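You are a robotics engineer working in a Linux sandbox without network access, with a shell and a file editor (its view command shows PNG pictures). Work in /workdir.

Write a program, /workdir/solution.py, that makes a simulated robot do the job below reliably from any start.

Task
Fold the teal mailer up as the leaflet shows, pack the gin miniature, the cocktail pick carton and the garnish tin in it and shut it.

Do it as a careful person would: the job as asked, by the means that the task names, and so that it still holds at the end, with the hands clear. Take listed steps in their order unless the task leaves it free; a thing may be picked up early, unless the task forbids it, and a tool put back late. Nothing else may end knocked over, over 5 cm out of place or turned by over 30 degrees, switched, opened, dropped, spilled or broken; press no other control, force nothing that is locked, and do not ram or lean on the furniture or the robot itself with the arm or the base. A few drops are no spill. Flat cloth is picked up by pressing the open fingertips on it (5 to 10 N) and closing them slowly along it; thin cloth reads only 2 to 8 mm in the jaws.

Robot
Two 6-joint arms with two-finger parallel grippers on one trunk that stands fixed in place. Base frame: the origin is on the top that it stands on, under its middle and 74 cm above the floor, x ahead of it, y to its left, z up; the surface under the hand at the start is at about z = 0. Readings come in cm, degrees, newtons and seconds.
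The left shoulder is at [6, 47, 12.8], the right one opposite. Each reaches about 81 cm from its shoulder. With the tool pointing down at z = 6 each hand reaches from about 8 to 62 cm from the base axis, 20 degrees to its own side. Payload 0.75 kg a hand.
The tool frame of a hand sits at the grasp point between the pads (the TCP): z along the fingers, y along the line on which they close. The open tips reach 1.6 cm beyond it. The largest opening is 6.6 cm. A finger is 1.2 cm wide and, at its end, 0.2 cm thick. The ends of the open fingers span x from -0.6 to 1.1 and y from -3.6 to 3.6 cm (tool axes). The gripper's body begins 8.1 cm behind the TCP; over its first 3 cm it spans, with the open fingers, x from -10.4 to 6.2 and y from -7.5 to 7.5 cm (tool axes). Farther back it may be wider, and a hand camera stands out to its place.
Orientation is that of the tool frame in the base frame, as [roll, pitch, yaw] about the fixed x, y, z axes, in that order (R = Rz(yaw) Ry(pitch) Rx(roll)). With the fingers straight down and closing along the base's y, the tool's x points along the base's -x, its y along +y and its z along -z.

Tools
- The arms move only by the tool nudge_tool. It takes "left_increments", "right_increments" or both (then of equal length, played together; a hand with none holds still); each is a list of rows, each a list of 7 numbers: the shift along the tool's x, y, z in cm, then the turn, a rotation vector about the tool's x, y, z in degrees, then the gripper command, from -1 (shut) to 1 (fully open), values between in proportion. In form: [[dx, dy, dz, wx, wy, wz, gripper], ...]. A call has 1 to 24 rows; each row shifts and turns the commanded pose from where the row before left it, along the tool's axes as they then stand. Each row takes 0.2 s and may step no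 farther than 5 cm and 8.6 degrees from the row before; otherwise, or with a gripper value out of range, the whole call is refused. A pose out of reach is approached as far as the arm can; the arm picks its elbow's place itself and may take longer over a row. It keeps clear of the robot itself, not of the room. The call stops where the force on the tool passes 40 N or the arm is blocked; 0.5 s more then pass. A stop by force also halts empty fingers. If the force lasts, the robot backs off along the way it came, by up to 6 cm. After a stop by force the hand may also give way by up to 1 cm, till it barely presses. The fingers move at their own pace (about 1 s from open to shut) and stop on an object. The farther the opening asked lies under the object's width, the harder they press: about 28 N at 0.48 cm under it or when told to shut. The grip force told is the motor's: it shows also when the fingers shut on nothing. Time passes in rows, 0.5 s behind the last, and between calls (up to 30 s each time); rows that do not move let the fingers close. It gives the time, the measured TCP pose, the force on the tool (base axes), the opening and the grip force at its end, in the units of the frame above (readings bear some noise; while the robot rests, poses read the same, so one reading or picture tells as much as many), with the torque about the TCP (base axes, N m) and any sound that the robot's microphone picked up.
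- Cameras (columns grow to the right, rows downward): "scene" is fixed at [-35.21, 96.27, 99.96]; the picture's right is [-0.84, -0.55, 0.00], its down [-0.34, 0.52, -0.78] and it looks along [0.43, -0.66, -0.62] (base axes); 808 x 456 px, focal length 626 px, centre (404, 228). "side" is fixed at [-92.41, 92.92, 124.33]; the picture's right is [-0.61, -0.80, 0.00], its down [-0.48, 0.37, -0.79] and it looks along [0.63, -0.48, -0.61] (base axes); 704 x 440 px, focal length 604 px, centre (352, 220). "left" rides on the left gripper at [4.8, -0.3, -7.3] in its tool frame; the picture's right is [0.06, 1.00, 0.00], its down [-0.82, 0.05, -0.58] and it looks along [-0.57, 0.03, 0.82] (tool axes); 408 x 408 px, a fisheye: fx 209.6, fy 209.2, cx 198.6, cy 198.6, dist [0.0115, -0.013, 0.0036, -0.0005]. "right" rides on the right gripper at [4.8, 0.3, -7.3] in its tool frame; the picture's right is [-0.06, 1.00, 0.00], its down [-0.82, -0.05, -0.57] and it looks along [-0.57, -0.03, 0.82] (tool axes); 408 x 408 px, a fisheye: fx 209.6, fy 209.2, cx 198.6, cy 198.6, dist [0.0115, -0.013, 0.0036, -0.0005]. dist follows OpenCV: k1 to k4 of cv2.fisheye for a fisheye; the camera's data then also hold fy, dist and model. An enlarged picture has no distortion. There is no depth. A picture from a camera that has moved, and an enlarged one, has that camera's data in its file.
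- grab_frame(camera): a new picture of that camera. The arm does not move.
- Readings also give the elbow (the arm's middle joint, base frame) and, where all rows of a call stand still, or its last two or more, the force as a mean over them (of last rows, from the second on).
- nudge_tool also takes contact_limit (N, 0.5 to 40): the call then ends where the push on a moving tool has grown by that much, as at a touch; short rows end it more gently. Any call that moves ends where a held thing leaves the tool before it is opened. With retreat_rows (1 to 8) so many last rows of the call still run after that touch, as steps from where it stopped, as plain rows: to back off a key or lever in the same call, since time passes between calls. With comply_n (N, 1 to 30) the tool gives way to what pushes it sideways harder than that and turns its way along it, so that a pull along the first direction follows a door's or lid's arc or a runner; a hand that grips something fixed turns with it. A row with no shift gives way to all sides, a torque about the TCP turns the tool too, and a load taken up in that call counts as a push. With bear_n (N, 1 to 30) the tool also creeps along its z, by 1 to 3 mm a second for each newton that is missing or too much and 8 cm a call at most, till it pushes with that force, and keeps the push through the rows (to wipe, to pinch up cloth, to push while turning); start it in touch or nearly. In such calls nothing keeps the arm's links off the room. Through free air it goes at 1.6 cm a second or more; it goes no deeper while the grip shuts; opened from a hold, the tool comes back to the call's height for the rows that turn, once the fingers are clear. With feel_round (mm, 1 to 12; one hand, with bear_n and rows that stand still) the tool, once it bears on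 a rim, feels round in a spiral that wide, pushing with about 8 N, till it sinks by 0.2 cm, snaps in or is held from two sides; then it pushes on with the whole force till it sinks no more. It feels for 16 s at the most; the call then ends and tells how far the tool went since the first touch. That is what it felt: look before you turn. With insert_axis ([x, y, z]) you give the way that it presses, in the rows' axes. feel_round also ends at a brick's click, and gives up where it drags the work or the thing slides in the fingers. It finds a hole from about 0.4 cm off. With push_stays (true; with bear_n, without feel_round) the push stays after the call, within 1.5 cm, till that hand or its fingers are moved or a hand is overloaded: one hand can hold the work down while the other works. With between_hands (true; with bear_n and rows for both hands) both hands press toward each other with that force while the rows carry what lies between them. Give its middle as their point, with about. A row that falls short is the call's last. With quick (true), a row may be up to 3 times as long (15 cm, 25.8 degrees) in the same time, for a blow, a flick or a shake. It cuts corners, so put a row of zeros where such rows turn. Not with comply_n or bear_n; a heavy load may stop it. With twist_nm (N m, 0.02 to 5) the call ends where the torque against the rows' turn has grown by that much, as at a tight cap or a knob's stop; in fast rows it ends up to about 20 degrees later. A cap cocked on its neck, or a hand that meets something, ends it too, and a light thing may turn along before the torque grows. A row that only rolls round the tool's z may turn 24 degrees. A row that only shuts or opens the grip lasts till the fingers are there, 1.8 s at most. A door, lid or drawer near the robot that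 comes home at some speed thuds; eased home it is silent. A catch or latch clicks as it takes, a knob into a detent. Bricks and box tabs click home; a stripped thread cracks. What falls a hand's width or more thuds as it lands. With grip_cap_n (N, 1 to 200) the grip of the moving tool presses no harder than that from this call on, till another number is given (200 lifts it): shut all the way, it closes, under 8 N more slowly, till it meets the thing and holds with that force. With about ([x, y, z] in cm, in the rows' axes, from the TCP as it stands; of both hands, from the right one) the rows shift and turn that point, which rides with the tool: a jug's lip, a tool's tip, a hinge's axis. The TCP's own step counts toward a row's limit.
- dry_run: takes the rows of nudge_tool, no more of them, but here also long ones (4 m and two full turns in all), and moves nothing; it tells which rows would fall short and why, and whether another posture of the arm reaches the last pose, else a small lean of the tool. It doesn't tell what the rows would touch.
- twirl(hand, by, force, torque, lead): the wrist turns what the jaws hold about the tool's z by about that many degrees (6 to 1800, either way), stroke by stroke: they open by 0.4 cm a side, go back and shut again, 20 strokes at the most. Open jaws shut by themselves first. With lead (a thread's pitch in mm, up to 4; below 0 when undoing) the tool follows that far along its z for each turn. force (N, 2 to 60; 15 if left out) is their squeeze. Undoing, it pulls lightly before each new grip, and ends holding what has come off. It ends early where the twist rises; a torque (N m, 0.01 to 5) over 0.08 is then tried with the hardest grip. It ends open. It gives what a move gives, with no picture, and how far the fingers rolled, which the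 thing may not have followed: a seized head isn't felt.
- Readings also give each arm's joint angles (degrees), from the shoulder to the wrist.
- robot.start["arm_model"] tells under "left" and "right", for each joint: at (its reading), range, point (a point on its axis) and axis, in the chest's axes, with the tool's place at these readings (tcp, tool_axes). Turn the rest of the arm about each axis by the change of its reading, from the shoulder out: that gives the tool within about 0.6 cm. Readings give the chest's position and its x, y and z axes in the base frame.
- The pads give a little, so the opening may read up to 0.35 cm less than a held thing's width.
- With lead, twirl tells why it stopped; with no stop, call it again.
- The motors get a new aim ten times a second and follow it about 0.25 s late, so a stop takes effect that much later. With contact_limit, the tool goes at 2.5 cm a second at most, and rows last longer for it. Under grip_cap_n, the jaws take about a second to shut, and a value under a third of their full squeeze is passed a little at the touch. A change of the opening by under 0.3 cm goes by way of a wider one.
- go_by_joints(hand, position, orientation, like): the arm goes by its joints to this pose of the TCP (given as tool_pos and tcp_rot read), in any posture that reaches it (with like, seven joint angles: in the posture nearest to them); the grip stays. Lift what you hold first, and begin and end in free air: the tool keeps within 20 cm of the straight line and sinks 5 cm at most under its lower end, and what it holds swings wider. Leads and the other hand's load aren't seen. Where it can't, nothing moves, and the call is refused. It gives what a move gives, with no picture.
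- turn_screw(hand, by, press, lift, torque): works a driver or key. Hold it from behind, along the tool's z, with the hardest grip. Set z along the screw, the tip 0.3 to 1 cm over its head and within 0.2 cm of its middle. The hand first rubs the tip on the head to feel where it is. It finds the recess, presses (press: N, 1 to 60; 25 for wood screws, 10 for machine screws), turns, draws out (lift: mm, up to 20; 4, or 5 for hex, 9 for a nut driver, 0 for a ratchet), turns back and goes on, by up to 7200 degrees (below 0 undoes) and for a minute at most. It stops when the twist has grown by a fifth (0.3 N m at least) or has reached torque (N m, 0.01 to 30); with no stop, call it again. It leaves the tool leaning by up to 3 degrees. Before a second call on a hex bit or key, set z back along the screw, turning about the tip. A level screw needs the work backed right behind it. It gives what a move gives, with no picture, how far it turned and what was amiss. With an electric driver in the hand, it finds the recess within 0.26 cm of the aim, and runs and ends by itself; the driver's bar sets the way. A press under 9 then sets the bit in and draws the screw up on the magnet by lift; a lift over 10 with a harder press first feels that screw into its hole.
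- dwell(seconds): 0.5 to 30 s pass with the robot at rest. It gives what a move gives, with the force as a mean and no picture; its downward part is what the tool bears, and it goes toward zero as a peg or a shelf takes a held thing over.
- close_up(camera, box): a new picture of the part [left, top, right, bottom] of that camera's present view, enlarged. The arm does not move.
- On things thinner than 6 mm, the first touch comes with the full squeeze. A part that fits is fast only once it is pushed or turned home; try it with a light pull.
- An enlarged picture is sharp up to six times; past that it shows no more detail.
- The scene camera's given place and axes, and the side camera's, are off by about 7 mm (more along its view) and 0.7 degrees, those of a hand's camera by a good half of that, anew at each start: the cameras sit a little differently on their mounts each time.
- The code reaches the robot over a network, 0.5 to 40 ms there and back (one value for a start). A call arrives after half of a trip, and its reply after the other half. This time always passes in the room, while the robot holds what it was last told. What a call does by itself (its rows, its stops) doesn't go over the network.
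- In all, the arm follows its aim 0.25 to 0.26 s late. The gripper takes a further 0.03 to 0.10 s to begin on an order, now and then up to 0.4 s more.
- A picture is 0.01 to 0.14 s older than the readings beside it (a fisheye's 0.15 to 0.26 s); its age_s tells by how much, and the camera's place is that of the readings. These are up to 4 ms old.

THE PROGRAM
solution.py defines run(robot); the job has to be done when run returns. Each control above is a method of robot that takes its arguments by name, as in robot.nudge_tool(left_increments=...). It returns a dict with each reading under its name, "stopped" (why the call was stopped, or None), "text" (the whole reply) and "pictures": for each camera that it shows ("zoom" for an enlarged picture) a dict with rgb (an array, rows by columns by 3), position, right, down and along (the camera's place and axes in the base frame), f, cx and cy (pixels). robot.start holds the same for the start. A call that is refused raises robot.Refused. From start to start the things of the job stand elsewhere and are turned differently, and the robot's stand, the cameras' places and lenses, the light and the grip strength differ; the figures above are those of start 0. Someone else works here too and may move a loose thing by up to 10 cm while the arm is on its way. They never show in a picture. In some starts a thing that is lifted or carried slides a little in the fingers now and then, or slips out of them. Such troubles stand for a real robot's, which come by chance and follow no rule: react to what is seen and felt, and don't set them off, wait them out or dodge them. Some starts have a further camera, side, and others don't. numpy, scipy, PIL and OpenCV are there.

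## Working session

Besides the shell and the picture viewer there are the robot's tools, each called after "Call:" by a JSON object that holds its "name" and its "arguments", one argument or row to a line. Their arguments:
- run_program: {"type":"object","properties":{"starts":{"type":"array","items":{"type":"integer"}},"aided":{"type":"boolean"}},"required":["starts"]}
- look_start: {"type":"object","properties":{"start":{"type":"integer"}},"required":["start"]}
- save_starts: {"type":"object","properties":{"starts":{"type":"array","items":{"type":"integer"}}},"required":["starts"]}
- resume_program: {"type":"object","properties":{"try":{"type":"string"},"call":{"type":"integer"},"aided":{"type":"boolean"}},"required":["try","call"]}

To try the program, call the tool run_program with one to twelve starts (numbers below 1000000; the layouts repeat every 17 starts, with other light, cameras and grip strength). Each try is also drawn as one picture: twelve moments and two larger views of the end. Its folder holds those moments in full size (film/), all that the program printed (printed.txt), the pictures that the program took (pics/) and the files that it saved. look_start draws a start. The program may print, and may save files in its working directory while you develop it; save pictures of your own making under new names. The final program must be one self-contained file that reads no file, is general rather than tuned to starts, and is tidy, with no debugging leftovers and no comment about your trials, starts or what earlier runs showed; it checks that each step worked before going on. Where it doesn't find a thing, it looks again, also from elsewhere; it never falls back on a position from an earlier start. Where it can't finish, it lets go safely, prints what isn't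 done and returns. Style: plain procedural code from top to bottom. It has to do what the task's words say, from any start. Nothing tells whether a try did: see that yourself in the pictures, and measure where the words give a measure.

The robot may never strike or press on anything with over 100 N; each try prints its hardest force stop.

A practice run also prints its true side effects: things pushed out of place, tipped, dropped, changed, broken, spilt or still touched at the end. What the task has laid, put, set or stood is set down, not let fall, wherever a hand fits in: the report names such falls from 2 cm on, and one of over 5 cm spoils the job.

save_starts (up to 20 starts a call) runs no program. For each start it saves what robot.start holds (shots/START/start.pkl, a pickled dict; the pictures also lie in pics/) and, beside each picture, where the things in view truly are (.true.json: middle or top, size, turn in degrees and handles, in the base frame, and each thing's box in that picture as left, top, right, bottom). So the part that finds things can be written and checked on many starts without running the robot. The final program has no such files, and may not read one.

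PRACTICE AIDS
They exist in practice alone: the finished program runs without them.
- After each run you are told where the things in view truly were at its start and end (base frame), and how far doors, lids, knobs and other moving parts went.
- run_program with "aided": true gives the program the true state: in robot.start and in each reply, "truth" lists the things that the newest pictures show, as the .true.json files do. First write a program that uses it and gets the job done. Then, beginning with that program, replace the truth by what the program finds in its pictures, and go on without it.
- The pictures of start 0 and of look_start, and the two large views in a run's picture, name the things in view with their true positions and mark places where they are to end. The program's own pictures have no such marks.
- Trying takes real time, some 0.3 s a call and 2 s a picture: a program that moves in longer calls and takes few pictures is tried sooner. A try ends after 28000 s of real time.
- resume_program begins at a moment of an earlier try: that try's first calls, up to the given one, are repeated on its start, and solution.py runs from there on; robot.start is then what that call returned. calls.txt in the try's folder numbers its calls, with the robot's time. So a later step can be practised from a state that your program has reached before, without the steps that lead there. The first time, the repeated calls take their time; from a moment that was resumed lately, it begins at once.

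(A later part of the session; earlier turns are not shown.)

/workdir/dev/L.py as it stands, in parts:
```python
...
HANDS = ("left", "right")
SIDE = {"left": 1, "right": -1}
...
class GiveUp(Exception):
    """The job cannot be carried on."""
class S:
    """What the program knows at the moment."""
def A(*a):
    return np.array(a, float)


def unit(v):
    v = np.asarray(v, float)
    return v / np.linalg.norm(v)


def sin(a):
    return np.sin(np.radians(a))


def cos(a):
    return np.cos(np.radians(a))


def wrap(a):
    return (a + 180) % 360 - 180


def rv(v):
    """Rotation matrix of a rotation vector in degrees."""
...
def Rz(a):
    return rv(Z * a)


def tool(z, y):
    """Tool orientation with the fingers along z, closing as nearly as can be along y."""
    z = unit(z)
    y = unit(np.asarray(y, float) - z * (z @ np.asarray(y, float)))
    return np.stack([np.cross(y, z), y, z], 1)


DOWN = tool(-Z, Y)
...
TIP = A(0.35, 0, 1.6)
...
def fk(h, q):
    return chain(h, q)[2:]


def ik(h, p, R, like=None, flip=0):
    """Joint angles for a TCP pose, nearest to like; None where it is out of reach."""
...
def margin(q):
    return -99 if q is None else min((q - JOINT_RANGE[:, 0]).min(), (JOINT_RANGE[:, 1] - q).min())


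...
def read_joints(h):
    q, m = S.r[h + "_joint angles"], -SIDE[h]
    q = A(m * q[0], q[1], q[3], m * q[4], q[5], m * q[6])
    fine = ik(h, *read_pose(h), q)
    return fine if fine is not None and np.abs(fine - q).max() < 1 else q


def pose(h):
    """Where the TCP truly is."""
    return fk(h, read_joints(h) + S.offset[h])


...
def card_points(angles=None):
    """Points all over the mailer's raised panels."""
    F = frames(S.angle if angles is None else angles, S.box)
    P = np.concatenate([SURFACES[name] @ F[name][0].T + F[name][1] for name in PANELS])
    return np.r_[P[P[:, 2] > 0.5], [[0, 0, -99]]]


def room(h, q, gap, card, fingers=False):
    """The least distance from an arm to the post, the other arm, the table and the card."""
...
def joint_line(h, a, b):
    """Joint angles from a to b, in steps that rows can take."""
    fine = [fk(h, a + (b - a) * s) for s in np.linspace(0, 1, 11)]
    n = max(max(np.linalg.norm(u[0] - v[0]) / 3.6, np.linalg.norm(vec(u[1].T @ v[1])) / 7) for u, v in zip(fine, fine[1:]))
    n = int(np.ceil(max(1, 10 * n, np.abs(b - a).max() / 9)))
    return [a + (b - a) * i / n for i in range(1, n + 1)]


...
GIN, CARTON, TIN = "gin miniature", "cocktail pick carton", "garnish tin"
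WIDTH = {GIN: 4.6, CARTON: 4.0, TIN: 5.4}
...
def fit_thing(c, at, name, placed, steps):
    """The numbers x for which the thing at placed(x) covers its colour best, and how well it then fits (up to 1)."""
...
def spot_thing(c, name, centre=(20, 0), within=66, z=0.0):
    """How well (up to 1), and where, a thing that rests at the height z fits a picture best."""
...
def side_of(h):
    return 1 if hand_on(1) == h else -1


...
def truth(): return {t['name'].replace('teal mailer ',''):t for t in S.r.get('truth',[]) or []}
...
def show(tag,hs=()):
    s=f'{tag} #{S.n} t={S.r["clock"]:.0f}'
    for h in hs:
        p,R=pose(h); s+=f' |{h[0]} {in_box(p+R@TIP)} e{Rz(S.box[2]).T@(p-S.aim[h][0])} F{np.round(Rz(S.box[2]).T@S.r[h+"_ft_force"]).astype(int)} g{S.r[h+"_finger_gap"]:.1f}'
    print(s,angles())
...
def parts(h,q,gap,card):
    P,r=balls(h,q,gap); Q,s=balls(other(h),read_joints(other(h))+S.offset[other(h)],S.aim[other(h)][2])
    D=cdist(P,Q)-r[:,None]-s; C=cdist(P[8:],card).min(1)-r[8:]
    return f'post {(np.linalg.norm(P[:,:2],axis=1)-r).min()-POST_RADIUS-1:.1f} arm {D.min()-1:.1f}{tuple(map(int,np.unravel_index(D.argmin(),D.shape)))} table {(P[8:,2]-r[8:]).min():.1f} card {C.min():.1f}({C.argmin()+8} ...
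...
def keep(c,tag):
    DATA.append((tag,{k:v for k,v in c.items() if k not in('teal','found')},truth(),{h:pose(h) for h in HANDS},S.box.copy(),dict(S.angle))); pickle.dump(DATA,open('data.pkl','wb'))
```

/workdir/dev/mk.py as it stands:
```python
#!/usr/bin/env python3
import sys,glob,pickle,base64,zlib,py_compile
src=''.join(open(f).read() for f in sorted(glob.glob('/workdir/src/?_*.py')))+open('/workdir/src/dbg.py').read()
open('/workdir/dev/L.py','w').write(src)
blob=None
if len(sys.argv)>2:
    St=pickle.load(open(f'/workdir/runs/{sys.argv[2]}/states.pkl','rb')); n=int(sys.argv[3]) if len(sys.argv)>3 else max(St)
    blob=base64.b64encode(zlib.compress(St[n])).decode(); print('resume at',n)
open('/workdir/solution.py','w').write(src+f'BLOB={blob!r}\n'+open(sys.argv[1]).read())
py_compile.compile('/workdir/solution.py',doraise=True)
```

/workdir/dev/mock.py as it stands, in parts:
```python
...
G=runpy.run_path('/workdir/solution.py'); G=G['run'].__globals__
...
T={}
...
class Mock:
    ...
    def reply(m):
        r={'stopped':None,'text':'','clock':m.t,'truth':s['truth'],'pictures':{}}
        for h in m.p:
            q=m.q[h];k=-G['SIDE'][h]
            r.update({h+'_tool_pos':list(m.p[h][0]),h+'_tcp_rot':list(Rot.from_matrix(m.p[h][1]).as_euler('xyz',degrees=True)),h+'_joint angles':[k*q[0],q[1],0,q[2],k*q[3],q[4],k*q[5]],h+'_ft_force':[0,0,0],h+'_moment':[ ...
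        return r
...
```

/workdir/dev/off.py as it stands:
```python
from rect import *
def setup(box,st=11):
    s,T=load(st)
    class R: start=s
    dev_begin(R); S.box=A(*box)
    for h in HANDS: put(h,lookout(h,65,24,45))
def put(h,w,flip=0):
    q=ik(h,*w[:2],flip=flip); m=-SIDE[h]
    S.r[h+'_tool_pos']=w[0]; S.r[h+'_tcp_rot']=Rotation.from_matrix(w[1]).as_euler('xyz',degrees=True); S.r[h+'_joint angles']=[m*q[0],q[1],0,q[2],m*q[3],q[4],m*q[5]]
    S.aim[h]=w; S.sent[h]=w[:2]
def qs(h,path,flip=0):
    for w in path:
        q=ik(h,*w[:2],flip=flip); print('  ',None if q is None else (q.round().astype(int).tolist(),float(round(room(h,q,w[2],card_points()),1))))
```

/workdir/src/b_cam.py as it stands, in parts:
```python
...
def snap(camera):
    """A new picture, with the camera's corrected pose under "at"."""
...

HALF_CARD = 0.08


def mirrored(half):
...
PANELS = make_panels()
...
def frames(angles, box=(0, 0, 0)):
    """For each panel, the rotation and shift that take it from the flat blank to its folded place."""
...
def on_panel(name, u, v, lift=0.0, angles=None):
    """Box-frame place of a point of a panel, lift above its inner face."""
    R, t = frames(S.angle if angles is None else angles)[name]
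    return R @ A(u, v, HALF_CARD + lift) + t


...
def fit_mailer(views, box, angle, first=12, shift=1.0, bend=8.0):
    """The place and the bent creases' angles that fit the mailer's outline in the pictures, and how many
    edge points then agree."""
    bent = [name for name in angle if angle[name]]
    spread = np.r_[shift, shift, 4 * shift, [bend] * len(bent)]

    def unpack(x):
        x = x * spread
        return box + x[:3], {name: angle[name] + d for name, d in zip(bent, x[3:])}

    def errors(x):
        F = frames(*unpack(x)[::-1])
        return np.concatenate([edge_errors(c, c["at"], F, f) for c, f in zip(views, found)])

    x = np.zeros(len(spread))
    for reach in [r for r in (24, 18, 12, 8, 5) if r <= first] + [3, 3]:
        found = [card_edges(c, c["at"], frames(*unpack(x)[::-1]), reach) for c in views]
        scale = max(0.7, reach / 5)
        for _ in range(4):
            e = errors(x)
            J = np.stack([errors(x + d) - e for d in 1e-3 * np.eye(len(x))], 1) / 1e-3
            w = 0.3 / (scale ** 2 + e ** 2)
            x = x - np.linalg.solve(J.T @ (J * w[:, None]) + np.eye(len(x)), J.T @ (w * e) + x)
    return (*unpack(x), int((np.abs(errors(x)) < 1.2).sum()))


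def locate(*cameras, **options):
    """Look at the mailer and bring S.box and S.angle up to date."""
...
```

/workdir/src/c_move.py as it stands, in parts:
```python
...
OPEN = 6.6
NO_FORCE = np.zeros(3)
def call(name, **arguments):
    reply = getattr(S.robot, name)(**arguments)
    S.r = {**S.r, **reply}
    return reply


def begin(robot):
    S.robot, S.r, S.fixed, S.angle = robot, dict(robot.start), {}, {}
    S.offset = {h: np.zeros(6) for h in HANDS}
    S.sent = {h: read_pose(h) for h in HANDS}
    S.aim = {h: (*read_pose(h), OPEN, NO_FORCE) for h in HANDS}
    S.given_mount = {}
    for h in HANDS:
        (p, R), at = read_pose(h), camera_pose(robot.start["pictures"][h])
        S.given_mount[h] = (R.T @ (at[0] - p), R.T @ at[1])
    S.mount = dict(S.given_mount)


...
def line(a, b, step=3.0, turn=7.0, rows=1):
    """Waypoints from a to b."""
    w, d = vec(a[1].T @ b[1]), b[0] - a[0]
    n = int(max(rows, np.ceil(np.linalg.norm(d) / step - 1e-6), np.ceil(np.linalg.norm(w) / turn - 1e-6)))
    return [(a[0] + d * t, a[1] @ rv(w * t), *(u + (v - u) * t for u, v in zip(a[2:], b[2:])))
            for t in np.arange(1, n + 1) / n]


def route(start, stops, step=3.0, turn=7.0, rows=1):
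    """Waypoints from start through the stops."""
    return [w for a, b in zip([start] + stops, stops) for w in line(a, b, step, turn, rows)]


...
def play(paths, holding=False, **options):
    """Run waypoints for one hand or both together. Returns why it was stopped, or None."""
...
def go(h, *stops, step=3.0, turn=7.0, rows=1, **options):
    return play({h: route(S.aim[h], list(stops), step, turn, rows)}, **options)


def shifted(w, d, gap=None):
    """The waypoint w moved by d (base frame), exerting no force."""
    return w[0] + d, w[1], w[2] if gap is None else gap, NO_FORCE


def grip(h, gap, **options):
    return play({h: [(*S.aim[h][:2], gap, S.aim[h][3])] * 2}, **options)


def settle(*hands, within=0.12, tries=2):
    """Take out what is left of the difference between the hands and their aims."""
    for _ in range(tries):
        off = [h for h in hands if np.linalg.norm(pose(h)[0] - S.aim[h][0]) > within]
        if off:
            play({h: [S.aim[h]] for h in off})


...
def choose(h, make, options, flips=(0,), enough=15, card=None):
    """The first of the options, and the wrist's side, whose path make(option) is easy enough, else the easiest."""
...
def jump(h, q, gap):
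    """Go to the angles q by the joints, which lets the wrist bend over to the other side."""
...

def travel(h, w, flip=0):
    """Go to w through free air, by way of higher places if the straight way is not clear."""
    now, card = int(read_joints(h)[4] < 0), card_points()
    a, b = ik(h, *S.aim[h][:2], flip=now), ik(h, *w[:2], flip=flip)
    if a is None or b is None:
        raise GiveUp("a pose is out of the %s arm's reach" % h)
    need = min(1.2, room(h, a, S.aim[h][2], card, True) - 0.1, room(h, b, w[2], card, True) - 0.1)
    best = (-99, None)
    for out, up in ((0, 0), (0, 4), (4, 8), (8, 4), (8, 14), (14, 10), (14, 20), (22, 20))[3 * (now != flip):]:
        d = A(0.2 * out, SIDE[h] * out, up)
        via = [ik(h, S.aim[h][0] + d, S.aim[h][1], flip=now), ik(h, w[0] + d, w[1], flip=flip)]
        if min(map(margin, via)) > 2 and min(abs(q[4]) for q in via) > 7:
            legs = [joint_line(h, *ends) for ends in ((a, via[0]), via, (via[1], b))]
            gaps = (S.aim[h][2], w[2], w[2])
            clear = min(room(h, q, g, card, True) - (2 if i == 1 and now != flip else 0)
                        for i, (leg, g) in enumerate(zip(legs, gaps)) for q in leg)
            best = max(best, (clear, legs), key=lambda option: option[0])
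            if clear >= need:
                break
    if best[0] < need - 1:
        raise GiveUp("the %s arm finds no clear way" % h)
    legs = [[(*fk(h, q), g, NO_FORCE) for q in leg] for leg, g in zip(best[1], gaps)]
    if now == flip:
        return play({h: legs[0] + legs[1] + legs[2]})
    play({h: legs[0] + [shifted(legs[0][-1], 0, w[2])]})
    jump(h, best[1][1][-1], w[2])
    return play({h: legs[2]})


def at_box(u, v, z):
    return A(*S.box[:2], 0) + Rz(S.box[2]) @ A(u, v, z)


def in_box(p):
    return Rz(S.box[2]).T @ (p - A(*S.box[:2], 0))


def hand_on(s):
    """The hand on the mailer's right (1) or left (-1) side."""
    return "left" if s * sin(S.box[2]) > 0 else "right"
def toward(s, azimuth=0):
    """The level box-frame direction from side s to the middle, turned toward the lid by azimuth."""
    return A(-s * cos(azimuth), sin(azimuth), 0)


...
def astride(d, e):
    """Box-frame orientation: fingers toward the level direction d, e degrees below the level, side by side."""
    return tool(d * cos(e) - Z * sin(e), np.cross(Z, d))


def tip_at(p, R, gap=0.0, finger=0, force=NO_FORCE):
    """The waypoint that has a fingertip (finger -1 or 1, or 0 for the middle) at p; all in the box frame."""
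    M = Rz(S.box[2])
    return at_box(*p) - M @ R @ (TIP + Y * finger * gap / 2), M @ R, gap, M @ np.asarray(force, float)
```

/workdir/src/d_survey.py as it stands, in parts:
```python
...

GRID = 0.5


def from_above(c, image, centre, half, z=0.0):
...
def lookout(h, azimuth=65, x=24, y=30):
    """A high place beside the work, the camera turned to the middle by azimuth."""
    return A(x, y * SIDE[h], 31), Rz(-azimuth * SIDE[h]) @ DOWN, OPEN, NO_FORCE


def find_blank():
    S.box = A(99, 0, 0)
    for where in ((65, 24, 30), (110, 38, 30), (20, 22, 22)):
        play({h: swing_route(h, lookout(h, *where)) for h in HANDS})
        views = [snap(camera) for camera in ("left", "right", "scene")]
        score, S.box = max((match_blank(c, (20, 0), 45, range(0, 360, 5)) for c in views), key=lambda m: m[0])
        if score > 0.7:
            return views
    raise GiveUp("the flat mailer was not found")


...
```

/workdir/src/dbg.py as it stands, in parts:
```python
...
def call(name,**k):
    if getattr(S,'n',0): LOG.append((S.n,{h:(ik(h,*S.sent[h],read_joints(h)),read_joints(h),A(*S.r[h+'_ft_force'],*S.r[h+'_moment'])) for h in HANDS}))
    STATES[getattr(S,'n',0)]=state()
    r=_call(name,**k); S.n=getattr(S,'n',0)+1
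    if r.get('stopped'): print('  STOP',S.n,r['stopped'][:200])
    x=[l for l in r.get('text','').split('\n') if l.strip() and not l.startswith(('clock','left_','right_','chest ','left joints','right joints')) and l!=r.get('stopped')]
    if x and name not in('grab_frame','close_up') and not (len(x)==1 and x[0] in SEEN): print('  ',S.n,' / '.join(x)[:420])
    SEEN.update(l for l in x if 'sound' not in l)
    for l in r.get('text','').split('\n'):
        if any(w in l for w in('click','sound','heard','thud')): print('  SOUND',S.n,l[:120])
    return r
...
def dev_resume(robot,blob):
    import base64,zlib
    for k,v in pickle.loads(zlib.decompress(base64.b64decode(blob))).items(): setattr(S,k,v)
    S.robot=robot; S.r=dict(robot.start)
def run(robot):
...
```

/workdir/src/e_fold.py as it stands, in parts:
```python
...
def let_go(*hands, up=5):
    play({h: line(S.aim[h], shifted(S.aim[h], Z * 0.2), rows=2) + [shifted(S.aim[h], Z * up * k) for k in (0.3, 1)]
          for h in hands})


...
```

```bash
cd /workdir; cat > src/f_pack.py <<'E'


# ---------------------------------------------------------------- packing

GRIP_AT = {GIN: -0.7, CARTON: 0.0, TIN: 0.0}
FLOOR = 2 * HALF_CARD


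def hand_for(place):
    return "left" if place[1] > 0 else "right"


def find_thing(name):
    """Look for a thing all over the table, from other places too if it is not seen at once."""
    for where in LOOKOUTS:
        for h in HANDS:
            travel(h, lookout(h, *where))
        quality, place = max((spot_thing(snap(camera), name) for camera in ("scene", *HANDS)), key=lambda m: m[0])
        if quality > 0.55:
            S.place[name] = place
            return
    raise GiveUp("the %s was not found" % name)


def over_thing(name, place, turn, z, gap):
    """The waypoint for upright fingers on both sides of a thing whose underside is at the height z."""
    R = Rz(place[2] + turn) @ DOWN
    return A(*place[:2], z + 0.4) + Rz(place[2]) @ X * GRIP_AT[name] - R @ TIP, R, gap, NO_FORCE


def look_at(name, h):
    """Bring a thing's place up to date from above it. Returns how far that has changed, or None if it is not there."""
    old = S.place[name]
    c = snap(h); keep(c, 'look ' + name)
    quality, new = spot_thing(c, name, old, 14)
    print(name[:3], round(quality, 2), new, truth().get(name, {}).get('centre'))
    if quality < 0.45:
        return None
    turn = {GIN: wrap(new[2] - old[2]), CARTON: wrap(2 * (new[2] - old[2])) / 2, TIN: 0}[name]
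    S.place[name] = A(*new[:2], old[2] + turn)
    return np.linalg.norm((new - old)[:2]) + abs(turn) / 12


def lower(h, w):
    """Go down gently to w. Returns how far above it the hand has come to rest."""
    go(h, w, step=0.5, contact_limit=16)
    return (pose(h)[0] - w[0])[2]


def holds(name, h):
    return abs(S.r[h + "_finger_gap"] - WIDTH[name] + 0.15) < 0.5


def pick(name):
    """Take a thing and lift it a little. Returns the hand and its turn against the thing's heading."""
    for _ in range(8):
        h = hand_for(S.place[name])
        gap = WIDTH[name] + 1.2 if packed_at(S.place[name]) else OPEN

        def over(z, turn):
            return over_thing(name, S.place[name], turn, z, gap)

        turns = sorted(range(0, 360, 30 if name == TIN else 180), key=lambda t: abs(wrap(S.place[name][2] + t + 45 * SIDE[h])))
        turn = choose(h, lambda t: [over(0, t), over(8, t)], turns)[0]
        travel(h, over(8, turn))
        play({h: [S.aim[h]]})
        change = look_at(name, h)
        if change is None:
            find_thing(name)
        elif change < 4:
            go(h, over(2.8, turn))
            settle(h)
            change = look_at(name, h)
            if change is not None and change < 1:
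                go(h, over(2.3, turn))
                if lower(h, over(0, turn)) < 0.7:
                    grip(h, 0)
                    if holds(name, h) and not go(h, shifted(S.aim[h], Z * 3), holding=True) and holds(name, h):
                        return h, turn
                    grip(h, gap)
            go(h, shifted(S.aim[h], Z * 6))
    raise GiveUp("the %s could not be picked up" % name)


def packed_at(place):
    return S.tray and (np.abs(in_box(A(*place[:2], 0))[:2]) < (7.5, 4.5)).all()


def slip_in_hand(c, name, h, place, z):
    """How far the held thing lies from where the grip should have it (base frame), from the hand's picture."""
    (p, R), (q, Q) = pose(h), S.aim[h][:2]
    turn = R @ Q.T
    origin, axes = p + turn @ (A(*place[:2], z) - q), turn @ Rz(place[2])
    x, quality = fit_thing(c, c["at"], name, lambda x: (axes @ rv(Y * x[2]), origin + R[:, 0] * x[0] + Z * x[1]), A(0.5, 0.3, 4))
    print('slip', x, round(quality, 2))
    return (Q[:, 0] * x[0] + Z * x[1]) * (quality > 0.3)


def put_in(name, h, turn, u, z):
    """Set the held thing down in the tray, u from its middle, on what is z high. Returns whether that worked."""
    s = side_of(h)

    def spot(u):
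        return A(*at_box(u, 0.25, 0)[:2], S.box[2] - 90 - turn)

    def over(u, z, slip=0.0):
        return shifted(over_thing(name, spot(u), turn, z, 0), -slip)

    carry_thing(h, over(21 * s, 3.2))
    if not holds(name, h) or go(h, over(15 * s, 6.8), over(u, 6.8), holding=True):
        return False
    for _ in range(3):
        settle(h)
        meant = spot(u)
        c = locate(h)[0]; keep(c, 'held ' + name)
        if not holds(name, h):
            return False
        slip = slip_in_hand(c, name, h, meant, 6.8)
        go(h, over(u, 5.8, slip))
        settle(h)
        if lower(h, over(u, z - 0.1, slip)) < 0.7:
            break
        go(h, over(u, 6.8), step=1.5)
    else:
        raise GiveUp("the %s does not go into the tray" % name)
    show('down', [h])
    grip(h, WIDTH[name] + 0.6)
    go(h, shifted(S.aim[h], Z * 8), step=2)
    grip(h, OPEN)
    c = locate(h)[0]; keep(c, 'packed ' + name)
    quality, S.place[name] = spot_thing(c, name, spot(u), 6, z)
    print(round(quality, 2), in_box(A(*S.place[name][:2], 0)), S.place[name][2], truth().get(name))
    return quality > 0.3 and np.linalg.norm((S.place[name] - spot(u))[:2]) < 1.3


def carry_thing(h, w):
    play({h: line(S.aim[h], w, 3, 8)}, holding=True)
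E
cat > src/g_lid.py <<'E'


# ---------------------------------------------------------------- shutting the lid

def on_lid(h, u, n, gap, finger=0, lean=28):
    """The waypoint for fingers that come from the side astride the lid, u from its middle and n off its inner face.
    Finger 1 is the one on the inner side."""
    s = side_of(h)
    R, t = frames(S.angle)["lid"]
    return tip_at(R @ A(s * u, 17, HALF_CARD + n) + t, R @ tool(A(-s * cos(lean), -sin(lean), 0), s * Z), gap, finger * s)


def swing_lid(angle, grips):
    """Turn the lid to the angle with the hands that hold it; grips gives each one's (u, n, opening)."""
    paths = {h: [] for h in grips}
    for S.angle["lid"] in np.linspace(S.angle["lid"], angle, 12):
        for h, where in grips.items():
            paths[h].append(on_lid(h, *where))
    play(paths)


def fold_wing(h, gap):
    """Sweep the wing round with one finger and pinch it toward the lid, so that it springs back to square."""
    def at(a, opening=OPEN, r=3.3):
        return on_lid(h, 7.7 + r * cos(a) + 0.3 * sin(a), r * sin(a) - 0.3 * cos(a), opening, 1)

    play({h: route(S.aim[h], [on_lid(h, 15, -2.6, OPEN, 1), at(-45)]) + [at(a) for a in np.linspace(-30, 130, 16)]})
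    play({h: [at(132, 5), at(135, 3.6), at(140, 2.8), at(150, 2.1)] + [on_lid(h, 4.7, gap / 2 - 0.15, gap)] * 3})
    S.angle["wing", side_of(h)] = 92


def leave_lid(h):
    play({h: [on_lid(h, 4.7, 0.9, 2.6)] * 2 + [on_lid(h, u, n, g) for u, n, g in ((5.5, 1.2, 3.2), (6.5, 1.3, 3.6), (8, 1.3, 3.6),
                                                                                (10, 1.3, 3.6), (14, 1.3, 3.6))]})


def astride_tuck(h, lid, tuck, apart=0.0):
    """The waypoint for one fingertip on the outside of the tuck flap and the other on the outside of the lid."""
    s = side_of(h)
    angles = {**S.angle, "lid": lid, "tuck": tuck}
    front, rear = on_panel("tuck", 2 * s, 24.0, -0.25, angles), on_panel("lid", 2 * s, 17, -0.35 - apart, angles)
    y = unit(rear - front)
    R = tool(-s * X * cos(52) - np.cross(X, y) * sin(52), -s * y)
    return tip_at(front, R, min(OPEN, np.linalg.norm(rear - front)), s)
E
python3 - <<'E'
s=open('/workdir/src/d_survey.py').read()
s=s.replace("for where in ((65, 24, 30), (110, 38, 30), (20, 22, 22)):","for where in LOOKOUTS:").replace("GRID = 0.5\n","GRID = 0.5\nLOOKOUTS = ((65, 24, 30), (110, 38, 30), (20, 22, 22), (40, 30, 48))\n")
open('/workdir/src/d_survey.py','w').write(s)
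s=open('/workdir/src/b_cam.py').read()
s=s.replace("bent = [name for name in angle if angle[name]]","bent = [name for name in angle if angle[name] and (not S.tray or name in LID_PARTS)]").replace("HALF_CARD = 0.08\n","HALF_CARD = 0.08\nLID_PARTS = (\"lid\", \"tuck\", (\"wing\", 1), (\"wing\", -1))\n")
open('/workdir/src/b_cam.py','w').write(s)
s=open('/workdir/src/c_move.py').read()
s=s.replace("S.robot, S.r, S.fixed, S.angle = robot, dict(robot.start), {}, {}","S.robot, S.r, S.fixed, S.angle, S.place, S.tray = robot, dict(robot.start), {}, {}, {}, False")
open('/workdir/src/c_move.py','w').write(s)
E
cat > dev/e25.py <<'E'
def main():
    S.tray=True; S.place={}
    S.angle={**{n:90 for n in PANELS if n not in LID_PARTS and n!='floor'},'back':86,'lid':-52}
    locate('left','right'); print(S.box,S.angle['lid'])
    find_thing(TIN); h,turn=pick(TIN); print(put_in(TIN,h,turn,2.8,1.86)); travel(h,lookout(h))
    locate('left','right'); print(S.box,S.angle['lid']); show('packed')
    a,b='left','right'
    travel(b,on_lid(b,16,0,5),1); go(b,on_lid(b,6,0,5),step=2); grip(b,0); show('grip',[b])
    swing_lid(-5,{b:(6,0,0)}); show('up',[b])
    travel(a,on_lid(a,16,-2.6,OPEN,1),1); fold_wing(a,1.6); show('wing a',[a])
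    grip(b,5); go(b,on_lid(b,15,0,5)); fold_wing(b,1.2); show('wing b',[b])
    swing_lid(20,{a:(4.7,0.65,1.6),b:(4.7,0.45,1.2)}); leave_lid(b); show('left',[b])
    call('grab_frame',camera='scene')
E
cat > dev/mock_extra.py <<'E'
def _spot(c,name,centre=None,within=0,z=0):
    t=T[name]; return (1,np.array([*t['centre'][:2],t['yaw']+90*(name==G['GIN'])],float)) if centre is None or within>10 else (1,np.array(centre))
G['spot_thing']=_spot; G['holds']=lambda *a:True; G['fit_thing']=lambda c,at,n,p,s:(np.zeros(len(s)),1); G['keep']=lambda *a:None
E
python3 dev/mk.py dev/e25.py 042_start6 314 && python3 dev/mock.py 6 | tail
```

```text
resume at 314
    main()
    ~~~~^^
  File "/workdir/solution.py", line 1485, in main
    travel(b,on_lid(b,16,0,5),1); go(b,on_lid(b,6,0,5),step=2); grip(b,0); show('grip',[b])
    ~~~~~~^^^^^^^^^^^^^^^^^^^^^^
  File "/workdir/solution.py", line 690, in travel
    raise GiveUp("the %s arm finds no clear way" % h)
<run_path>.GiveUp: the right arm finds no clear way

mock ok t= 27 calls 348
```

```bash
cd /workdir; cat > dev/p2.py <<'E'
from off import *
setup((26.5,0,90)); S.angle={**{n:90 for n in PANELS if n not in LID_PARTS and n!='floor'},'back':86,'lid':-52}
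h='right'; put(h,lookout(h)); w=on_lid(h,16,0,5); card=card_points()
for out,up in ((0,0),(0,4),(0,8),(0,14),(4,8),(8,4),(8,14),(14,10),(14,20),(22,20)):
    d=A(0.2*out,SIDE[h]*out,up); a=ik(h,S.aim[h][0]+d,S.aim[h][1]); b=ik(h,w[0]+d,w[1],flip=1)
    if a is None or b is None: print(out,up,a,b); continue
    print(out,up,a.round(),b.round(),parts(h,b,5,card),min(room(h,q,5,card,True) for q in joint_line(h,a,b)).round(1))
E
cd dev; python3 p2.py
```

```text
0 0 [ 43. -19.  94.   0. 105. -22.] [ 86.  -6. 168.  22. -58. -66.] post 16.3 arm 58.2(4, 13) table 5.0 card 11.7(10) -0.6
0 4 [ 43. -17.  84.   0. 113. -22.] [ 86. -22. 165.  29. -41. -77.] post 16.3 arm 56.4(4, 13) table 9.0 card 12.3(10) 1.3
0 8 [ 43. -13.  71.   0. 121. -22.] [ 86. -34. 161.  43. -28. -93.] post 16.3 arm 54.8(4, 13) table 13.0 card 13.1(8) 5.6
0 14 [ 43.  -3.  46.   0. 137. -22.] [  86.  -43.  153.   80.  -19. -134.] post 16.3 arm 52.8(4, 13) table 19.0 card 16.0(8) 6.9
4 8 [ 35. -16.  75.   0. 122. -30.] [ 78. -47. 167.  39. -18. -94.] post 20.3 arm 58.3(4, 13) table 13.0 card 16.5(8) 8.4
8 4 [ 25. -22.  88.   0. 114. -40.] [ 58. -51. 177. -21. -22. -42.] post 24.3 arm 63.4(4, 13) table 9.0 card 19.5(8) 9.0
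8 14 [ 25. -10.  54.   0. 136. -40.] [  58.  -67.  159. -149.  -15.   88.] post 24.3 arm 60.2(4, 13) table 19.0 card 22.1(8) 15.8
14 10 [  8. -17.  71.   0. 126. -57.] [ -27.  -67.  167. -106.  -91.   21.] post 30.1 arm 66.8(4, 13) table 15.0 card 26.1(8) 15.0
14 20 None [ -27.14  -67.39  147.85 -104.52  -95.69   39.14]
22 20 None [ -61.76  -48.85  143.1  -111.9  -124.93   14.29]
```

```bash
cd /workdir; python3 - <<'E'
s=open('src/c_move.py').read()
a=s.index('def travel('); b=s.index('def at_box')
s=s[:a]+'''def travel(h, w, flip=0):
    """Go to w through free air, by way of higher places if the straight way is not clear."""
    now, card, gap = int(read_joints(h)[4] < 0), card_points(), S.aim[h][2]

    def clearance(a, b, gap):
        return min(room(h, q, gap, card, True) for q in joint_line(h, a, b))

    def ways_out(end, side):
        """The angles at an end, and for places near it: how far off, how clear the way there is, and the angles."""
        q, ways = ik(h, *end[:2], flip=side), []
        if q is None:
            raise GiveUp("a pose is out of the %s arm's reach" % h)
        spare = max(0, 1.3 - room(h, q, end[2], card, True))
        for out, up in ((0, 0), (0, 4), (0, 8), (4, 8), (8, 4), (8, 14), (14, 10), (14, 20), (22, 20)):
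            via = ik(h, end[0] + A(0.2 * out, SIDE[h] * out, up), end[1], flip=side)
            if not out + up or margin(via) > 2 and abs(via[4]) > 7 and np.abs(via - q).max() < 100:
                ways.append((out + up, clearance(q, via, end[2]) + spare, via))
        return q, spare, ways

    (a, spare_a, starts), (b, spare_b, ends) = ways_out(S.aim[h], now), ways_out(w, flip)
    best = (-99, None, None)
    for u, v in sorted(((u, v) for u in starts for v in ends), key=lambda pair: pair[0][0] + pair[1][0]):
        spare = -3 if now != flip else max(spare_a * (not u[0]), spare_b * (not v[0]))
        clear = min(u[1], v[1], clearance(u[2], v[2], w[2]) + spare)
        best = max(best, (clear, u[2], v[2]), key=lambda way: way[0])
        if clear >= 1.2:
            break
    if best[0] < 0.2:
        raise GiveUp("the %s arm finds no clear way" % h)
    legs = [[(*fk(h, q), g, NO_FORCE) for q in joint_line(h, *leg)]
            for leg, g in (((a, best[1]), gap), (best[1:], w[2]), ((best[2], b), w[2]))]
    if now == flip:
        return play({h: legs[0] + legs[1] + legs[2]})
    play({h: legs[0] + [shifted(legs[0][-1], 0, w[2])]})
    jump(h, best[2], w[2])
    return play({h: legs[2]})


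'''+s[b:]
open('src/c_move.py','w').write(s)
E
python3 dev/mk.py dev/e25.py 042_start6 314 && time python3 dev/mock.py 6 | tail
```

```text
resume at 314
[26.51 -0.09 89.96] -52
gar 1 [ 26.8  31.4 -58. ] [26.8, 31.4, 0.9]
gar 1 [ 26.8  31.4 -58. ] [26.8, 31.4, 0.9]
slip [0. 0. 0.] 1
1 [2.8  0.25 0.  ] -0.0441221657698776 {'name': 'garnish tin', 'centre': [26.8, 31.4, 0.9], 'size': [5.4, 5.4, 1.8], 'yaw': -58.0, 'tilt': 0, 'foot_top_z': [0.0, 1.8], 'box': [189, 81, 219, 109]}
True
[26.51 -0.09 89.96] -52
mock ok t= 63 calls 366
real	0m0.906s
user	0m1.044s
sys	0m0.048s
```

Call:
{"name": "resume_program", "arguments": {
  "try": "042_start6",
  "call": 314,
  "aided": true
}}

```text
start 6: the program ran to its end; ended at 517 s after 40 calls; force stops 1, the hardest at 57 N; side effects: kit lime is still touched; picture: runs/043_start6/film.png
truly, at the start (base frame, cm): teal mailer middle [23.4, 2.9, 0.1], turned 109.0 degrees; gin miniature middle [10.7, -24.0, 1.0], turned 2.0 degrees; teal mailer inside top [23.0, 2.7, 0.2], turned 109.0 degrees; cocktail pick carton middle [4.9, 20.5, 0.9], turned -161.0 degrees; garnish tin middle [26.8, 31.4, 0.9], turned -58.0 degrees; teal mailer left outer wall middle [27.0, -7.8, 0.1], turned to -0.0 degrees (shut 90.0, open 0.0); teal mailer left front ear middle [34.2, -4.7, 0.1], turned to -0.0 degrees (shut 90.0, open 0.0); teal mailer front wall middle [30.9, 5.4, 0.1], turned to 0.0 degrees (shut 90.0, open 0.0); teal mailer left wall top middle [27.9, -10.6, 0.1], turned to 0.0 degrees (shut 90.0, open 0.0); teal mailer left inner wall middle [28.8, -13.4, 0.1], turned to 0.0 degrees (shut 90.0, open 0.0); teal mailer left back ear middle [19.3, -9.8, 0.1], turned to 0.0 degrees (shut 90.0, open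 0.0); teal mailer back wall middle [15.7, 0.3, 0.1], turned to -0.0 degrees (shut 90.0, open 0.0); teal mailer right front ear middle [27.4, 15.5, 0.1], turned to -0.0 degrees (shut 90.0, open 0.0); teal mailer right outer wall middle [19.7, 13.6, 0.1], turned to -0.0 degrees (shut 90.0, open 0.0); teal mailer left lid wing middle [11.2, -11.6, 0.1], turned to 0.0 degrees (shut 90.0, open 0.0); teal mailer lid middle [8.2, -2.3, 0.1], turned to -0.0 degrees (shut 90.0, open 0.0)
truly, at the end (base frame, cm): teal mailer middle [27.0, -0.1, 0.1], turned 89.0 degrees; gin miniature middle [26.7, -3.2, 1.2], turned -90.0 degrees; teal mailer inside top [26.6, -0.1, 0.2], turned 89.0 degrees; cocktail pick carton middle [26.3, 2.9, 1.1], turned 179.0 degrees; garnish tin middle [29.4, 5.6, 8.1], turned 8.0 degrees; teal mailer right wall top middle [27.1, 8.2, 5.5], turned to 94.6 degrees (shut 90.0, open 0.0); teal mailer right inner wall middle [27.1, 7.9, 2.8], turned to 84.6 degrees (shut 90.0, open 0.0); teal mailer right outer wall middle [27.1, 8.5, 2.8], turned to 89.8 degrees (shut 90.0, open 0.0); teal mailer front wall middle [32.4, -0.2, 2.8], turned to 90.1 degrees (shut 90.0, open 0.0); teal mailer right back ear middle [23.9, 8.3, 2.8], turned to 89.5 degrees (shut 90.0, open 0.0); teal mailer back wall middle [21.4, -0.1, 2.8], turned to 84.6 degrees (shut 90.0, open 0.0); teal mailer right lid wing middle [16.4, 9.7, 7.8], turned to -13.5 degrees (shut 90.0, open 0.0); teal mailer lid middle [16.7, 0.0, 8.1], turned to -54.4 degrees (shut 90.0, open 0.0); teal mailer left wall top middle [26.9, -8.5, 5.5], turned to 85.6 degrees (shut 90.0, open 0.0); teal mailer left inner wall middle [27.0, -8.2, 2.9], turned to 93.6 degrees (shut 90.0, open 0.0); teal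 mailer left front ear middle [30.0, -8.5, 2.6], turned to 89.5 degrees (shut 90.0, open 0.0)
truly, parts that move: teal mailer left outer wall turns from 90 (shut) to 0 (open) degrees: -0 at the start, -0 to 89.5 on the way, 89.5 at the end; teal mailer left front ear turns from 90 (shut) to 0 (open) degrees: -0 at the start, -0 to 89.5 on the way, 89.5 at the end; teal mailer front wall turns from 90 (shut) to 0 (open) degrees: 0 at the start, 0 to 90.1 on the way, 90.1 at the end; teal mailer left wall top turns from 90 (shut) to 0 (open) degrees: 0 at the start, 0 to 85.6 on the way, 85.6 at the end; teal mailer left inner wall turns from 90 (shut) to 0 (open) degrees: 0 at the start, 0 to 93.6 on the way, 93.6 at the end; teal mailer left back ear turns from 90 (shut) to 0 (open) degrees: 0 at the start, 0 to 89.5 on the way, 89.5 at the end; teal mailer back wall turns from 90 (shut) to 0 (open) degrees: -0 at the start, -0 to 84.6 on the way, 84.6 at the end; teal mailer right front ear turns from 90 (shut) to 0 (open) degrees: -0 at the start, -0 to 89.5 on the way, 89.5 at the end
[27.48  3.09 91.78] -52.0
   317 stops so far: 1, the hardest at 57 N
gar 0.74 [24.74 30.5   0.  ] [25.6, 30.7, 0.9]
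gar 0.8 [24.74 30.5   0.  ] [25.6, 30.7, 0.9]
slip [-0.06 -0.07  9.76] 0.93
  STOP 339 stopped in row 5 (left hand): the force on the tool changed by as much as was asked; the commanded pose now lies on the row's line, as far along as the tool got
   339 heard: click, click / stops so far: 1, the hardest at 57 N
  SOUND 339 heard: click, click
slip [-0.06 -0.09  7.76] 0.95
  STOP 347 stopped in row 4 (left hand): the force on the tool changed by as much as was asked; the commanded pose now lies on the row's line, as far along as the tool got
slip [-0.06 -0.05  9.24] 0.93
  STOP 353 stopped in row 5 (left hand): the force on the tool changed by as much as was asked; the commanded pose now lies on the row's line, as far along as the tool got
Traceback (most recent call last):
  File "solution.py", line 1455, in run
    main()
    ~~~~^^
  File "solution.py", line 1491, in main
    find_thing(TIN); h,turn=pick(TIN); print(put_in(TIN,h,turn,2.8,1.86)); travel(h,lookout(h))
                                             ~~~~~~^^^^^^^^^^^^^^^^^^^^^
  File "solution.py", line 1345, in put_in
    raise GiveUp("the %s does not go into the tray" % name)
<run_path>.GiveUp: the garnish tin does not go into the tray
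```

```bash
cd /workdir; python3 - <<'E'
s=open('src/b_cam.py').read()
s=s.replace("return box + x[:3], {name: angle[name] + d for name, d in zip(bent, x[3:])}","return box + x[:3], {**angle, **{name: angle[name] + d for name, d in zip(bent, x[3:])}}")
open('src/b_cam.py','w').write(s)
s=open('src/c_move.py').read()
s=s.replace("    S.r = {**S.r, **reply}\n","    S.r = {**S.r, **reply}\n    S.clicks += sum(line.count(\"click\") for line in reply[\"text\"].split(\"\\n\") if line.startswith(\"heard\"))\n")
s=s.replace("    S.offset = {h: np.zeros(6) for h in HANDS}\n","    S.clicks = 0\n    S.offset = {h: np.zeros(6) for h in HANDS}\n")
open('src/c_move.py','w').write(s)
s=open('src/dbg.py').read()
s=s.replace("    for l in r.get('text','').split('\\n'):\n        if any(w in l for w in('click','sound','heard','thud')): print('  SOUND',S.n,l[:120])\n","")
s=s.replace("'chest ','left joints'","'stops so far','chest ','left joints'").replace("if 'sound' not in l","if 'heard' not in l")
s=s.replace("    S.robot=robot; S.r=dict(robot.start)","    S.robot=robot; S.r=dict(robot.start); S.clicks=0\n    if not hasattr(S,'tray'): S.tray=False; S.place={}")
s=s.replace("print('  STOP',S.n,r['stopped'][:200])","print('  STOP',S.n,r['stopped'][11:85])")
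open('src/dbg.py','w').write(s)
s=open('src/e_fold.py').read()
s+='''

def click_tabs(h):
    """Press on the inner edge of the side wall's top until both tabs have clicked into the floor."""
    s, before = side_of(h), S.clicks

    def at(z, force=0.0):
        return tip_at((8.2 * s, 0, z), astride(toward(s), 99), 0, force=(0, 0, -force))

    travel(h, at(9))
    play({h: [S.aim[h]]})
    locate(h)
    go(h, at(6))
    settle(h)
    for force in (0, 4, 8, 12, 16, 20, 24):
        go(h, at(5.5, force), rows=2); show(f'press {force}',[h])
        if S.clicks >= before + 2:
            break
    let_go(h)
'''
open('src/e_fold.py','w').write(s)
s=open('dev/e25.py').read()
s=s.replace("    find_thing(TIN)","    for h in HANDS: click_tabs(h); travel(h,lookout(h))\n    find_thing(TIN)")
open('dev/e25.py','w').write(s)
E
python3 dev/mk.py dev/e25.py 042_start6 314 && python3 dev/mock.py 6 | tail -3
```

```text
resume at 314
True
[26.51 -0.09 89.96] -52
mock ok t= 96 calls 396
```

Call:
{"name": "resume_program", "arguments": {
  "try": "042_start6",
  "call": 314,
  "aided": true
}}

```text
start 6: the program ran to its end; ended at 564 s after 65 calls; force stops 0; side effects: none; picture: runs/044_start6/film.png
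truly, at the start (base frame, cm): teal mailer middle [23.4, 2.9, 0.1], turned 109.0 degrees; gin miniature middle [10.7, -24.0, 1.0], turned 2.0 degrees; teal mailer inside top [23.0, 2.7, 0.2], turned 109.0 degrees; cocktail pick carton middle [4.9, 20.5, 0.9], turned -161.0 degrees; garnish tin middle [26.8, 31.4, 0.9], turned -58.0 degrees; teal mailer left outer wall middle [27.0, -7.8, 0.1], turned to -0.0 degrees (shut 90.0, open 0.0); teal mailer left front ear middle [34.2, -4.7, 0.1], turned to -0.0 degrees (shut 90.0, open 0.0); teal mailer front wall middle [30.9, 5.4, 0.1], turned to 0.0 degrees (shut 90.0, open 0.0); teal mailer left wall top middle [27.9, -10.6, 0.1], turned to 0.0 degrees (shut 90.0, open 0.0); teal mailer left inner wall middle [28.8, -13.4, 0.1], turned to 0.0 degrees (shut 90.0, open 0.0); teal mailer left back ear middle [19.3, -9.8, 0.1], turned to 0.0 degrees (shut 90.0, open 0.0); teal mailer back wall middle [15.7, 0.3, 0.1], turned to -0.0 degrees (shut 90.0, open 0.0); teal mailer right front ear middle [27.4, 15.5, 0.1], turned to -0.0 degrees (shut 90.0, open 0.0); teal mailer right outer wall middle [19.7, 13.6, 0.1], turned to -0.0 degrees (shut 90.0, open 0.0); teal mailer left lid wing middle [11.2, -11.6, 0.1], turned to 0.0 degrees (shut 90.0, open 0.0); teal mailer lid middle [8.2, -2.3, 0.1], turned to -0.0 degrees (shut 90.0, open 0.0)
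truly, at the end (base frame, cm): teal mailer middle [27.1, -0.2, 0.1], turned 89.0 degrees; gin miniature middle [26.7, -3.3, 1.2], turned -91.0 degrees; teal mailer inside top [26.7, -0.2, 0.2], turned 89.0 degrees; cocktail pick carton middle [26.4, 2.8, 1.1], turned 179.0 degrees; garnish tin middle [26.2, 2.9, 2.8], turned 3.0 degrees; teal mailer right wall top middle [27.2, 8.2, 5.5], turned to 92.7 degrees (shut 90.0, open 0.0); teal mailer right lid wing middle [16.5, 9.7, 7.8], turned to -13.5 degrees (shut 90.0, open 0.0); teal mailer right inner wall middle [27.2, 7.9, 2.8], turned to 87.3 degrees (shut 90.0, open 0.0); teal mailer lid middle [16.7, 0.0, 8.1], turned to -54.4 degrees (shut 90.0, open 0.0); teal mailer right outer wall middle [27.2, 8.4, 2.8], turned to 89.5 degrees (shut 90.0, open 0.0); teal mailer back wall middle [21.5, -0.1, 2.8], turned to 84.6 degrees (shut 90.0, open 0.0); teal mailer front wall middle [32.4, -0.3, 2.8], turned to 90.1 degrees (shut 90.0, open 0.0); teal mailer tuck flap middle [10.1, 0.1, 11.9], turned to 0.0 degrees (shut 90.0, open 0.0); teal mailer left wall top middle [26.9, -8.6, 5.5], turned to 88.3 degrees (shut 90.0, open 0.0); teal mailer left back ear middle [23.6, -8.5, 2.9], turned to 89.4 degrees (shut 90.0, open 0.0); teal mailer left inner wall middle [26.9, -8.3, 2.9], turned to 90.9 degrees (shut 90.0, open 0.0)
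truly, parts that move: teal mailer left outer wall turns from 90 (shut) to 0 (open) degrees: -0 at the start, -0 to 89.5 on the way, 89.5 at the end; teal mailer left front ear turns from 90 (shut) to 0 (open) degrees: -0 at the start, -0 to 89.5 on the way, 89.5 at the end; teal mailer front wall turns from 90 (shut) to 0 (open) degrees: 0 at the start, 0 to 90.1 on the way, 90.1 at the end; teal mailer left wall top turns from 90 (shut) to 0 (open) degrees: 0 at the start, 0 to 88.3 on the way, 88.3 at the end; teal mailer left inner wall turns from 90 (shut) to 0 (open) degrees: 0 at the start, 0 to 93.6 on the way, 90.9 at the end; teal mailer left back ear turns from 90 (shut) to 0 (open) degrees: 0 at the start, 0 to 89.4 on the way, 89.4 at the end; teal mailer back wall turns from 90 (shut) to 0 (open) degrees: -0 at the start, -0 to 84.6 on the way, 84.6 at the end; teal mailer right front ear turns from 90 (shut) to 0 (open) degrees: -0 at the start, -0 to -0 on the way, -0 at the end
8 li=91 lw=-4 ro=90 rt=93 ri=87 M[27.1, -0.2, 0.1]y89t0
gar 0.77 [24.8  30.55  0.  ] [25.6, 30.7, 0.9]
gar 0.63 [24.8  30.65  0.  ] [25.6, 30.7, 0.9]
slip [-0.5 -0.3 -4. ] 0.93
down #354 t=526 |l [3.01 0.68 2.31] e[ 0.21 -0.07 -0.15] F[-2 -1  4] g5.1 F=90 B=85 L=-54 lbe=89 lo=90 lt=88 li=91 rbe=90 ro=90 rt=93 ri=87 M[27.1, -0.2, 0.1]y89t0
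0.88 [3.1 0.8 0. ] 0.0 {'name': 'garnish tin', 'centre': [26.2, 2.9, 2.8], 'size': [5.4, 5.4, 1.8], 'yaw': 3.0, 'tilt': 0, 'foot_top_z': [1.9, 3.7]}
True
[26.47 -0.26 90.22] -72.20211098777902
packed #361 t=532 B=85 L=-54 lo=90 lt=88 li=91 lw=-4 ro=90 rt=93 ri=87 rw=-14 M[27.1, -0.2, 0.1]y89t0
   364 right hand out of reach, approached as far as the arm can: row 6 (row 6: the arm would meet the robot's body; short by 1.0 cm and 1.0 degrees)
   365 right hand out of reach, approached as far as the arm can: row 1 (row 1: the arm would meet the robot's body; short by 1.6 cm and 0.0 degrees)
   366 right hand out of reach, approached as far as the arm can: row 1 (row 1: the arm would meet the robot's body; short by 0.6 cm and 0.0 degrees)
grip #366 t=541 |r [-15.67  11.63   7.71] e[-9.66 -0.17  0.76] F[-3 -3  3] g0.3 F=90 B=85 L=-54 lo=90 lt=88 li=91 lw=-4 rt=93 ri=87 rw=-14 M[27.1, -0.2, 0.1]y89t0
   367 right hand out of reach, approached as far as the arm can: row 1 (row 1: the arm would meet the robot's body; short by 0.7 cm and 0.0 degrees)
up #367 t=542 |r [-15.65  11.63   7.71] e[-9.64  5.8  -4.73] F[-4 -2  2] g0.0 F=90 B=85 L=-54 lo=90 lt=88 li=91 lw=-4 rt=93 ri=87 rw=-14 M[27.1, -0.2, 0.1]y89t0
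wing a #372 t=554 |l [ 4.78  5.96 11.58] e[ 0.08 -0.1  -0.16] F[4 1 2] g1.6 F=90 B=85 L=-54 lo=90 lt=88 lw=-4 ro=90 rt=93 ri=87 rw=-14 M[27.1, -0.2, 0.1]y89t0
   374 right hand out of reach, approached as far as the arm can: row 2 (row 2: the arm would meet the robot's body; short by 2.3 cm and 1.0 degrees)
   375 right hand out of reach, approached as far as the arm can: row 1 (row 1: the arm would meet the robot's body; short by 1.8 cm and 0.0 degrees)
wing b #376 t=559 |r [-17.56  13.34   9.92] e[-12.86   7.95  -2.61] F[-3 -2  4] g1.2 F=90 B=85 L=-54 lt=88 li=91 lw=-4 ro=90 rt=93 ri=87 rw=-14 M[27.1, -0.2, 0.1]y89t0
   378 right hand out of reach, approached as far as the arm can: row 7 (row 7: the arm would meet the robot's body; short by 0.6 cm and 0.0 degrees)
left #378 t=564 |r [-25.73  11.98  13.6 ] e[-11.72  10.37   2.12] F[3 0 4] g3.6 F=90 B=85 L=-54 lo=90 lt=88 li=91 ro=90 rt=93 ri=87 rw=-14 M[27.1, -0.2, 0.1]y89t0
```

```bash
cd /workdir; cut -c1-190 $(ls -d runs/* | tail -1)/printed.txt | head -22
```

```text
[26.47 -0.28 90.19] -55.737002992616496
   320 heard: click, click
press 0 #322 t=489 |l [8.11 0.02 5.68] e[-0.08  0.02  0.19] F[-6 -2 16] g0.0 F=90 B=85 L=-54 lo=90 lt=86 li=94 ro=90 rt=93 ri=87 rw=-14 M[27.1, -0.2, 0.1]y89t0
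   331 heard: click, click
press 0 #331 t=501 |r [-8.18 -0.05  5.45] e[ 0.03 -0.05 -0.05] F[3 0 5] g0.0 F=90 B=85 L=-54 lo=90 lt=88 li=91 lw=-4 ro=90 rt=93 ri=87 M[27.1, -0.2, 0.1]y89t0
gar 0.77 [24.8  30.55  0.  ] [25.6, 30.7, 0.9]
gar 0.63 [24.8  30.65  0.  ] [25.6, 30.7, 0.9]
slip [-0.5 -0.3 -4. ] 0.93
down #354 t=526 |l [3.01 0.68 2.31] e[ 0.21 -0.07 -0.15] F[-2 -1  4] g5.1 F=90 B=85 L=-54 lbe=89 lo=90 lt=88 li=91 rbe=90 ro=90 rt=93 ri=87 M[27.1, -0.2, 0.1]y89t0
0.88 [3.1 0.8 0. ] 0.0 {'name': 'garnish tin', 'centre': [26.2, 2.9, 2.8], 'size': [5.4, 5.4, 1.8], 'yaw': 3.0, 'tilt': 0, 'foot_top_z': [1.9, 3.7]}
True
[26.47 -0.26 90.22] -72.20211098777902
packed #361 t=532 B=85 L=-54 lo=90 lt=88 li=91 lw=-4 ro=90 rt=93 ri=87 rw=-14 M[27.1, -0.2, 0.1]y89t0
   364 right hand out of reach, approached as far as the arm can: row 6 (row 6: the arm would meet the robot's body; short by 1.0 cm and 1.0 degrees)
   365 right hand out of reach, approached as far as the arm can: row 1 (row 1: the arm would meet the robot's body; short by 1.6 cm and 0.0 degrees)
   366 right hand out of reach, approached as far as the arm can: row 1 (row 1: the arm would meet the robot's body; short by 0.6 cm and 0.0 degrees)
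grip #366 t=541 |r [-15.67  11.63   7.71] e[-9.66 -0.17  0.76] F[-3 -3  3] g0.3 F=90 B=85 L=-54 lo=90 lt=88 li=91 lw=-4 rt=93 ri=87 rw=-14 M[27.1, -0.2, 0.1]y89t0
   367 right hand out of reach, approached as far as the arm can: row 1 (row 1: the arm would meet the robot's body; short by 0.7 cm and 0.0 degrees)
up #367 t=542 |r [-15.65  11.63   7.71] e[-9.64  5.8  -4.73] F[-4 -2  2] g0.0 F=90 B=85 L=-54 lo=90 lt=88 li=91 lw=-4 rt=93 ri=87 rw=-14 M[27.1, -0.2, 0.1]y89t0
wing a #372 t=554 |l [ 4.78  5.96 11.58] e[ 0.08 -0.1  -0.16] F[4 1 2] g1.6 F=90 B=85 L=-54 lo=90 lt=88 lw=-4 ro=90 rt=93 ri=87 rw=-14 M[27.1, -0.2, 0.1]y89t0
   374 right hand out of reach, approached as far as the arm can: row 2 (row 2: the arm would meet the robot's body; short by 2.3 cm and 1.0 degrees)
   375 right hand out of reach, approached as far as the arm can: row 1 (row 1: the arm would meet the robot's body; short by 1.8 cm and 0.0 degrees)
```

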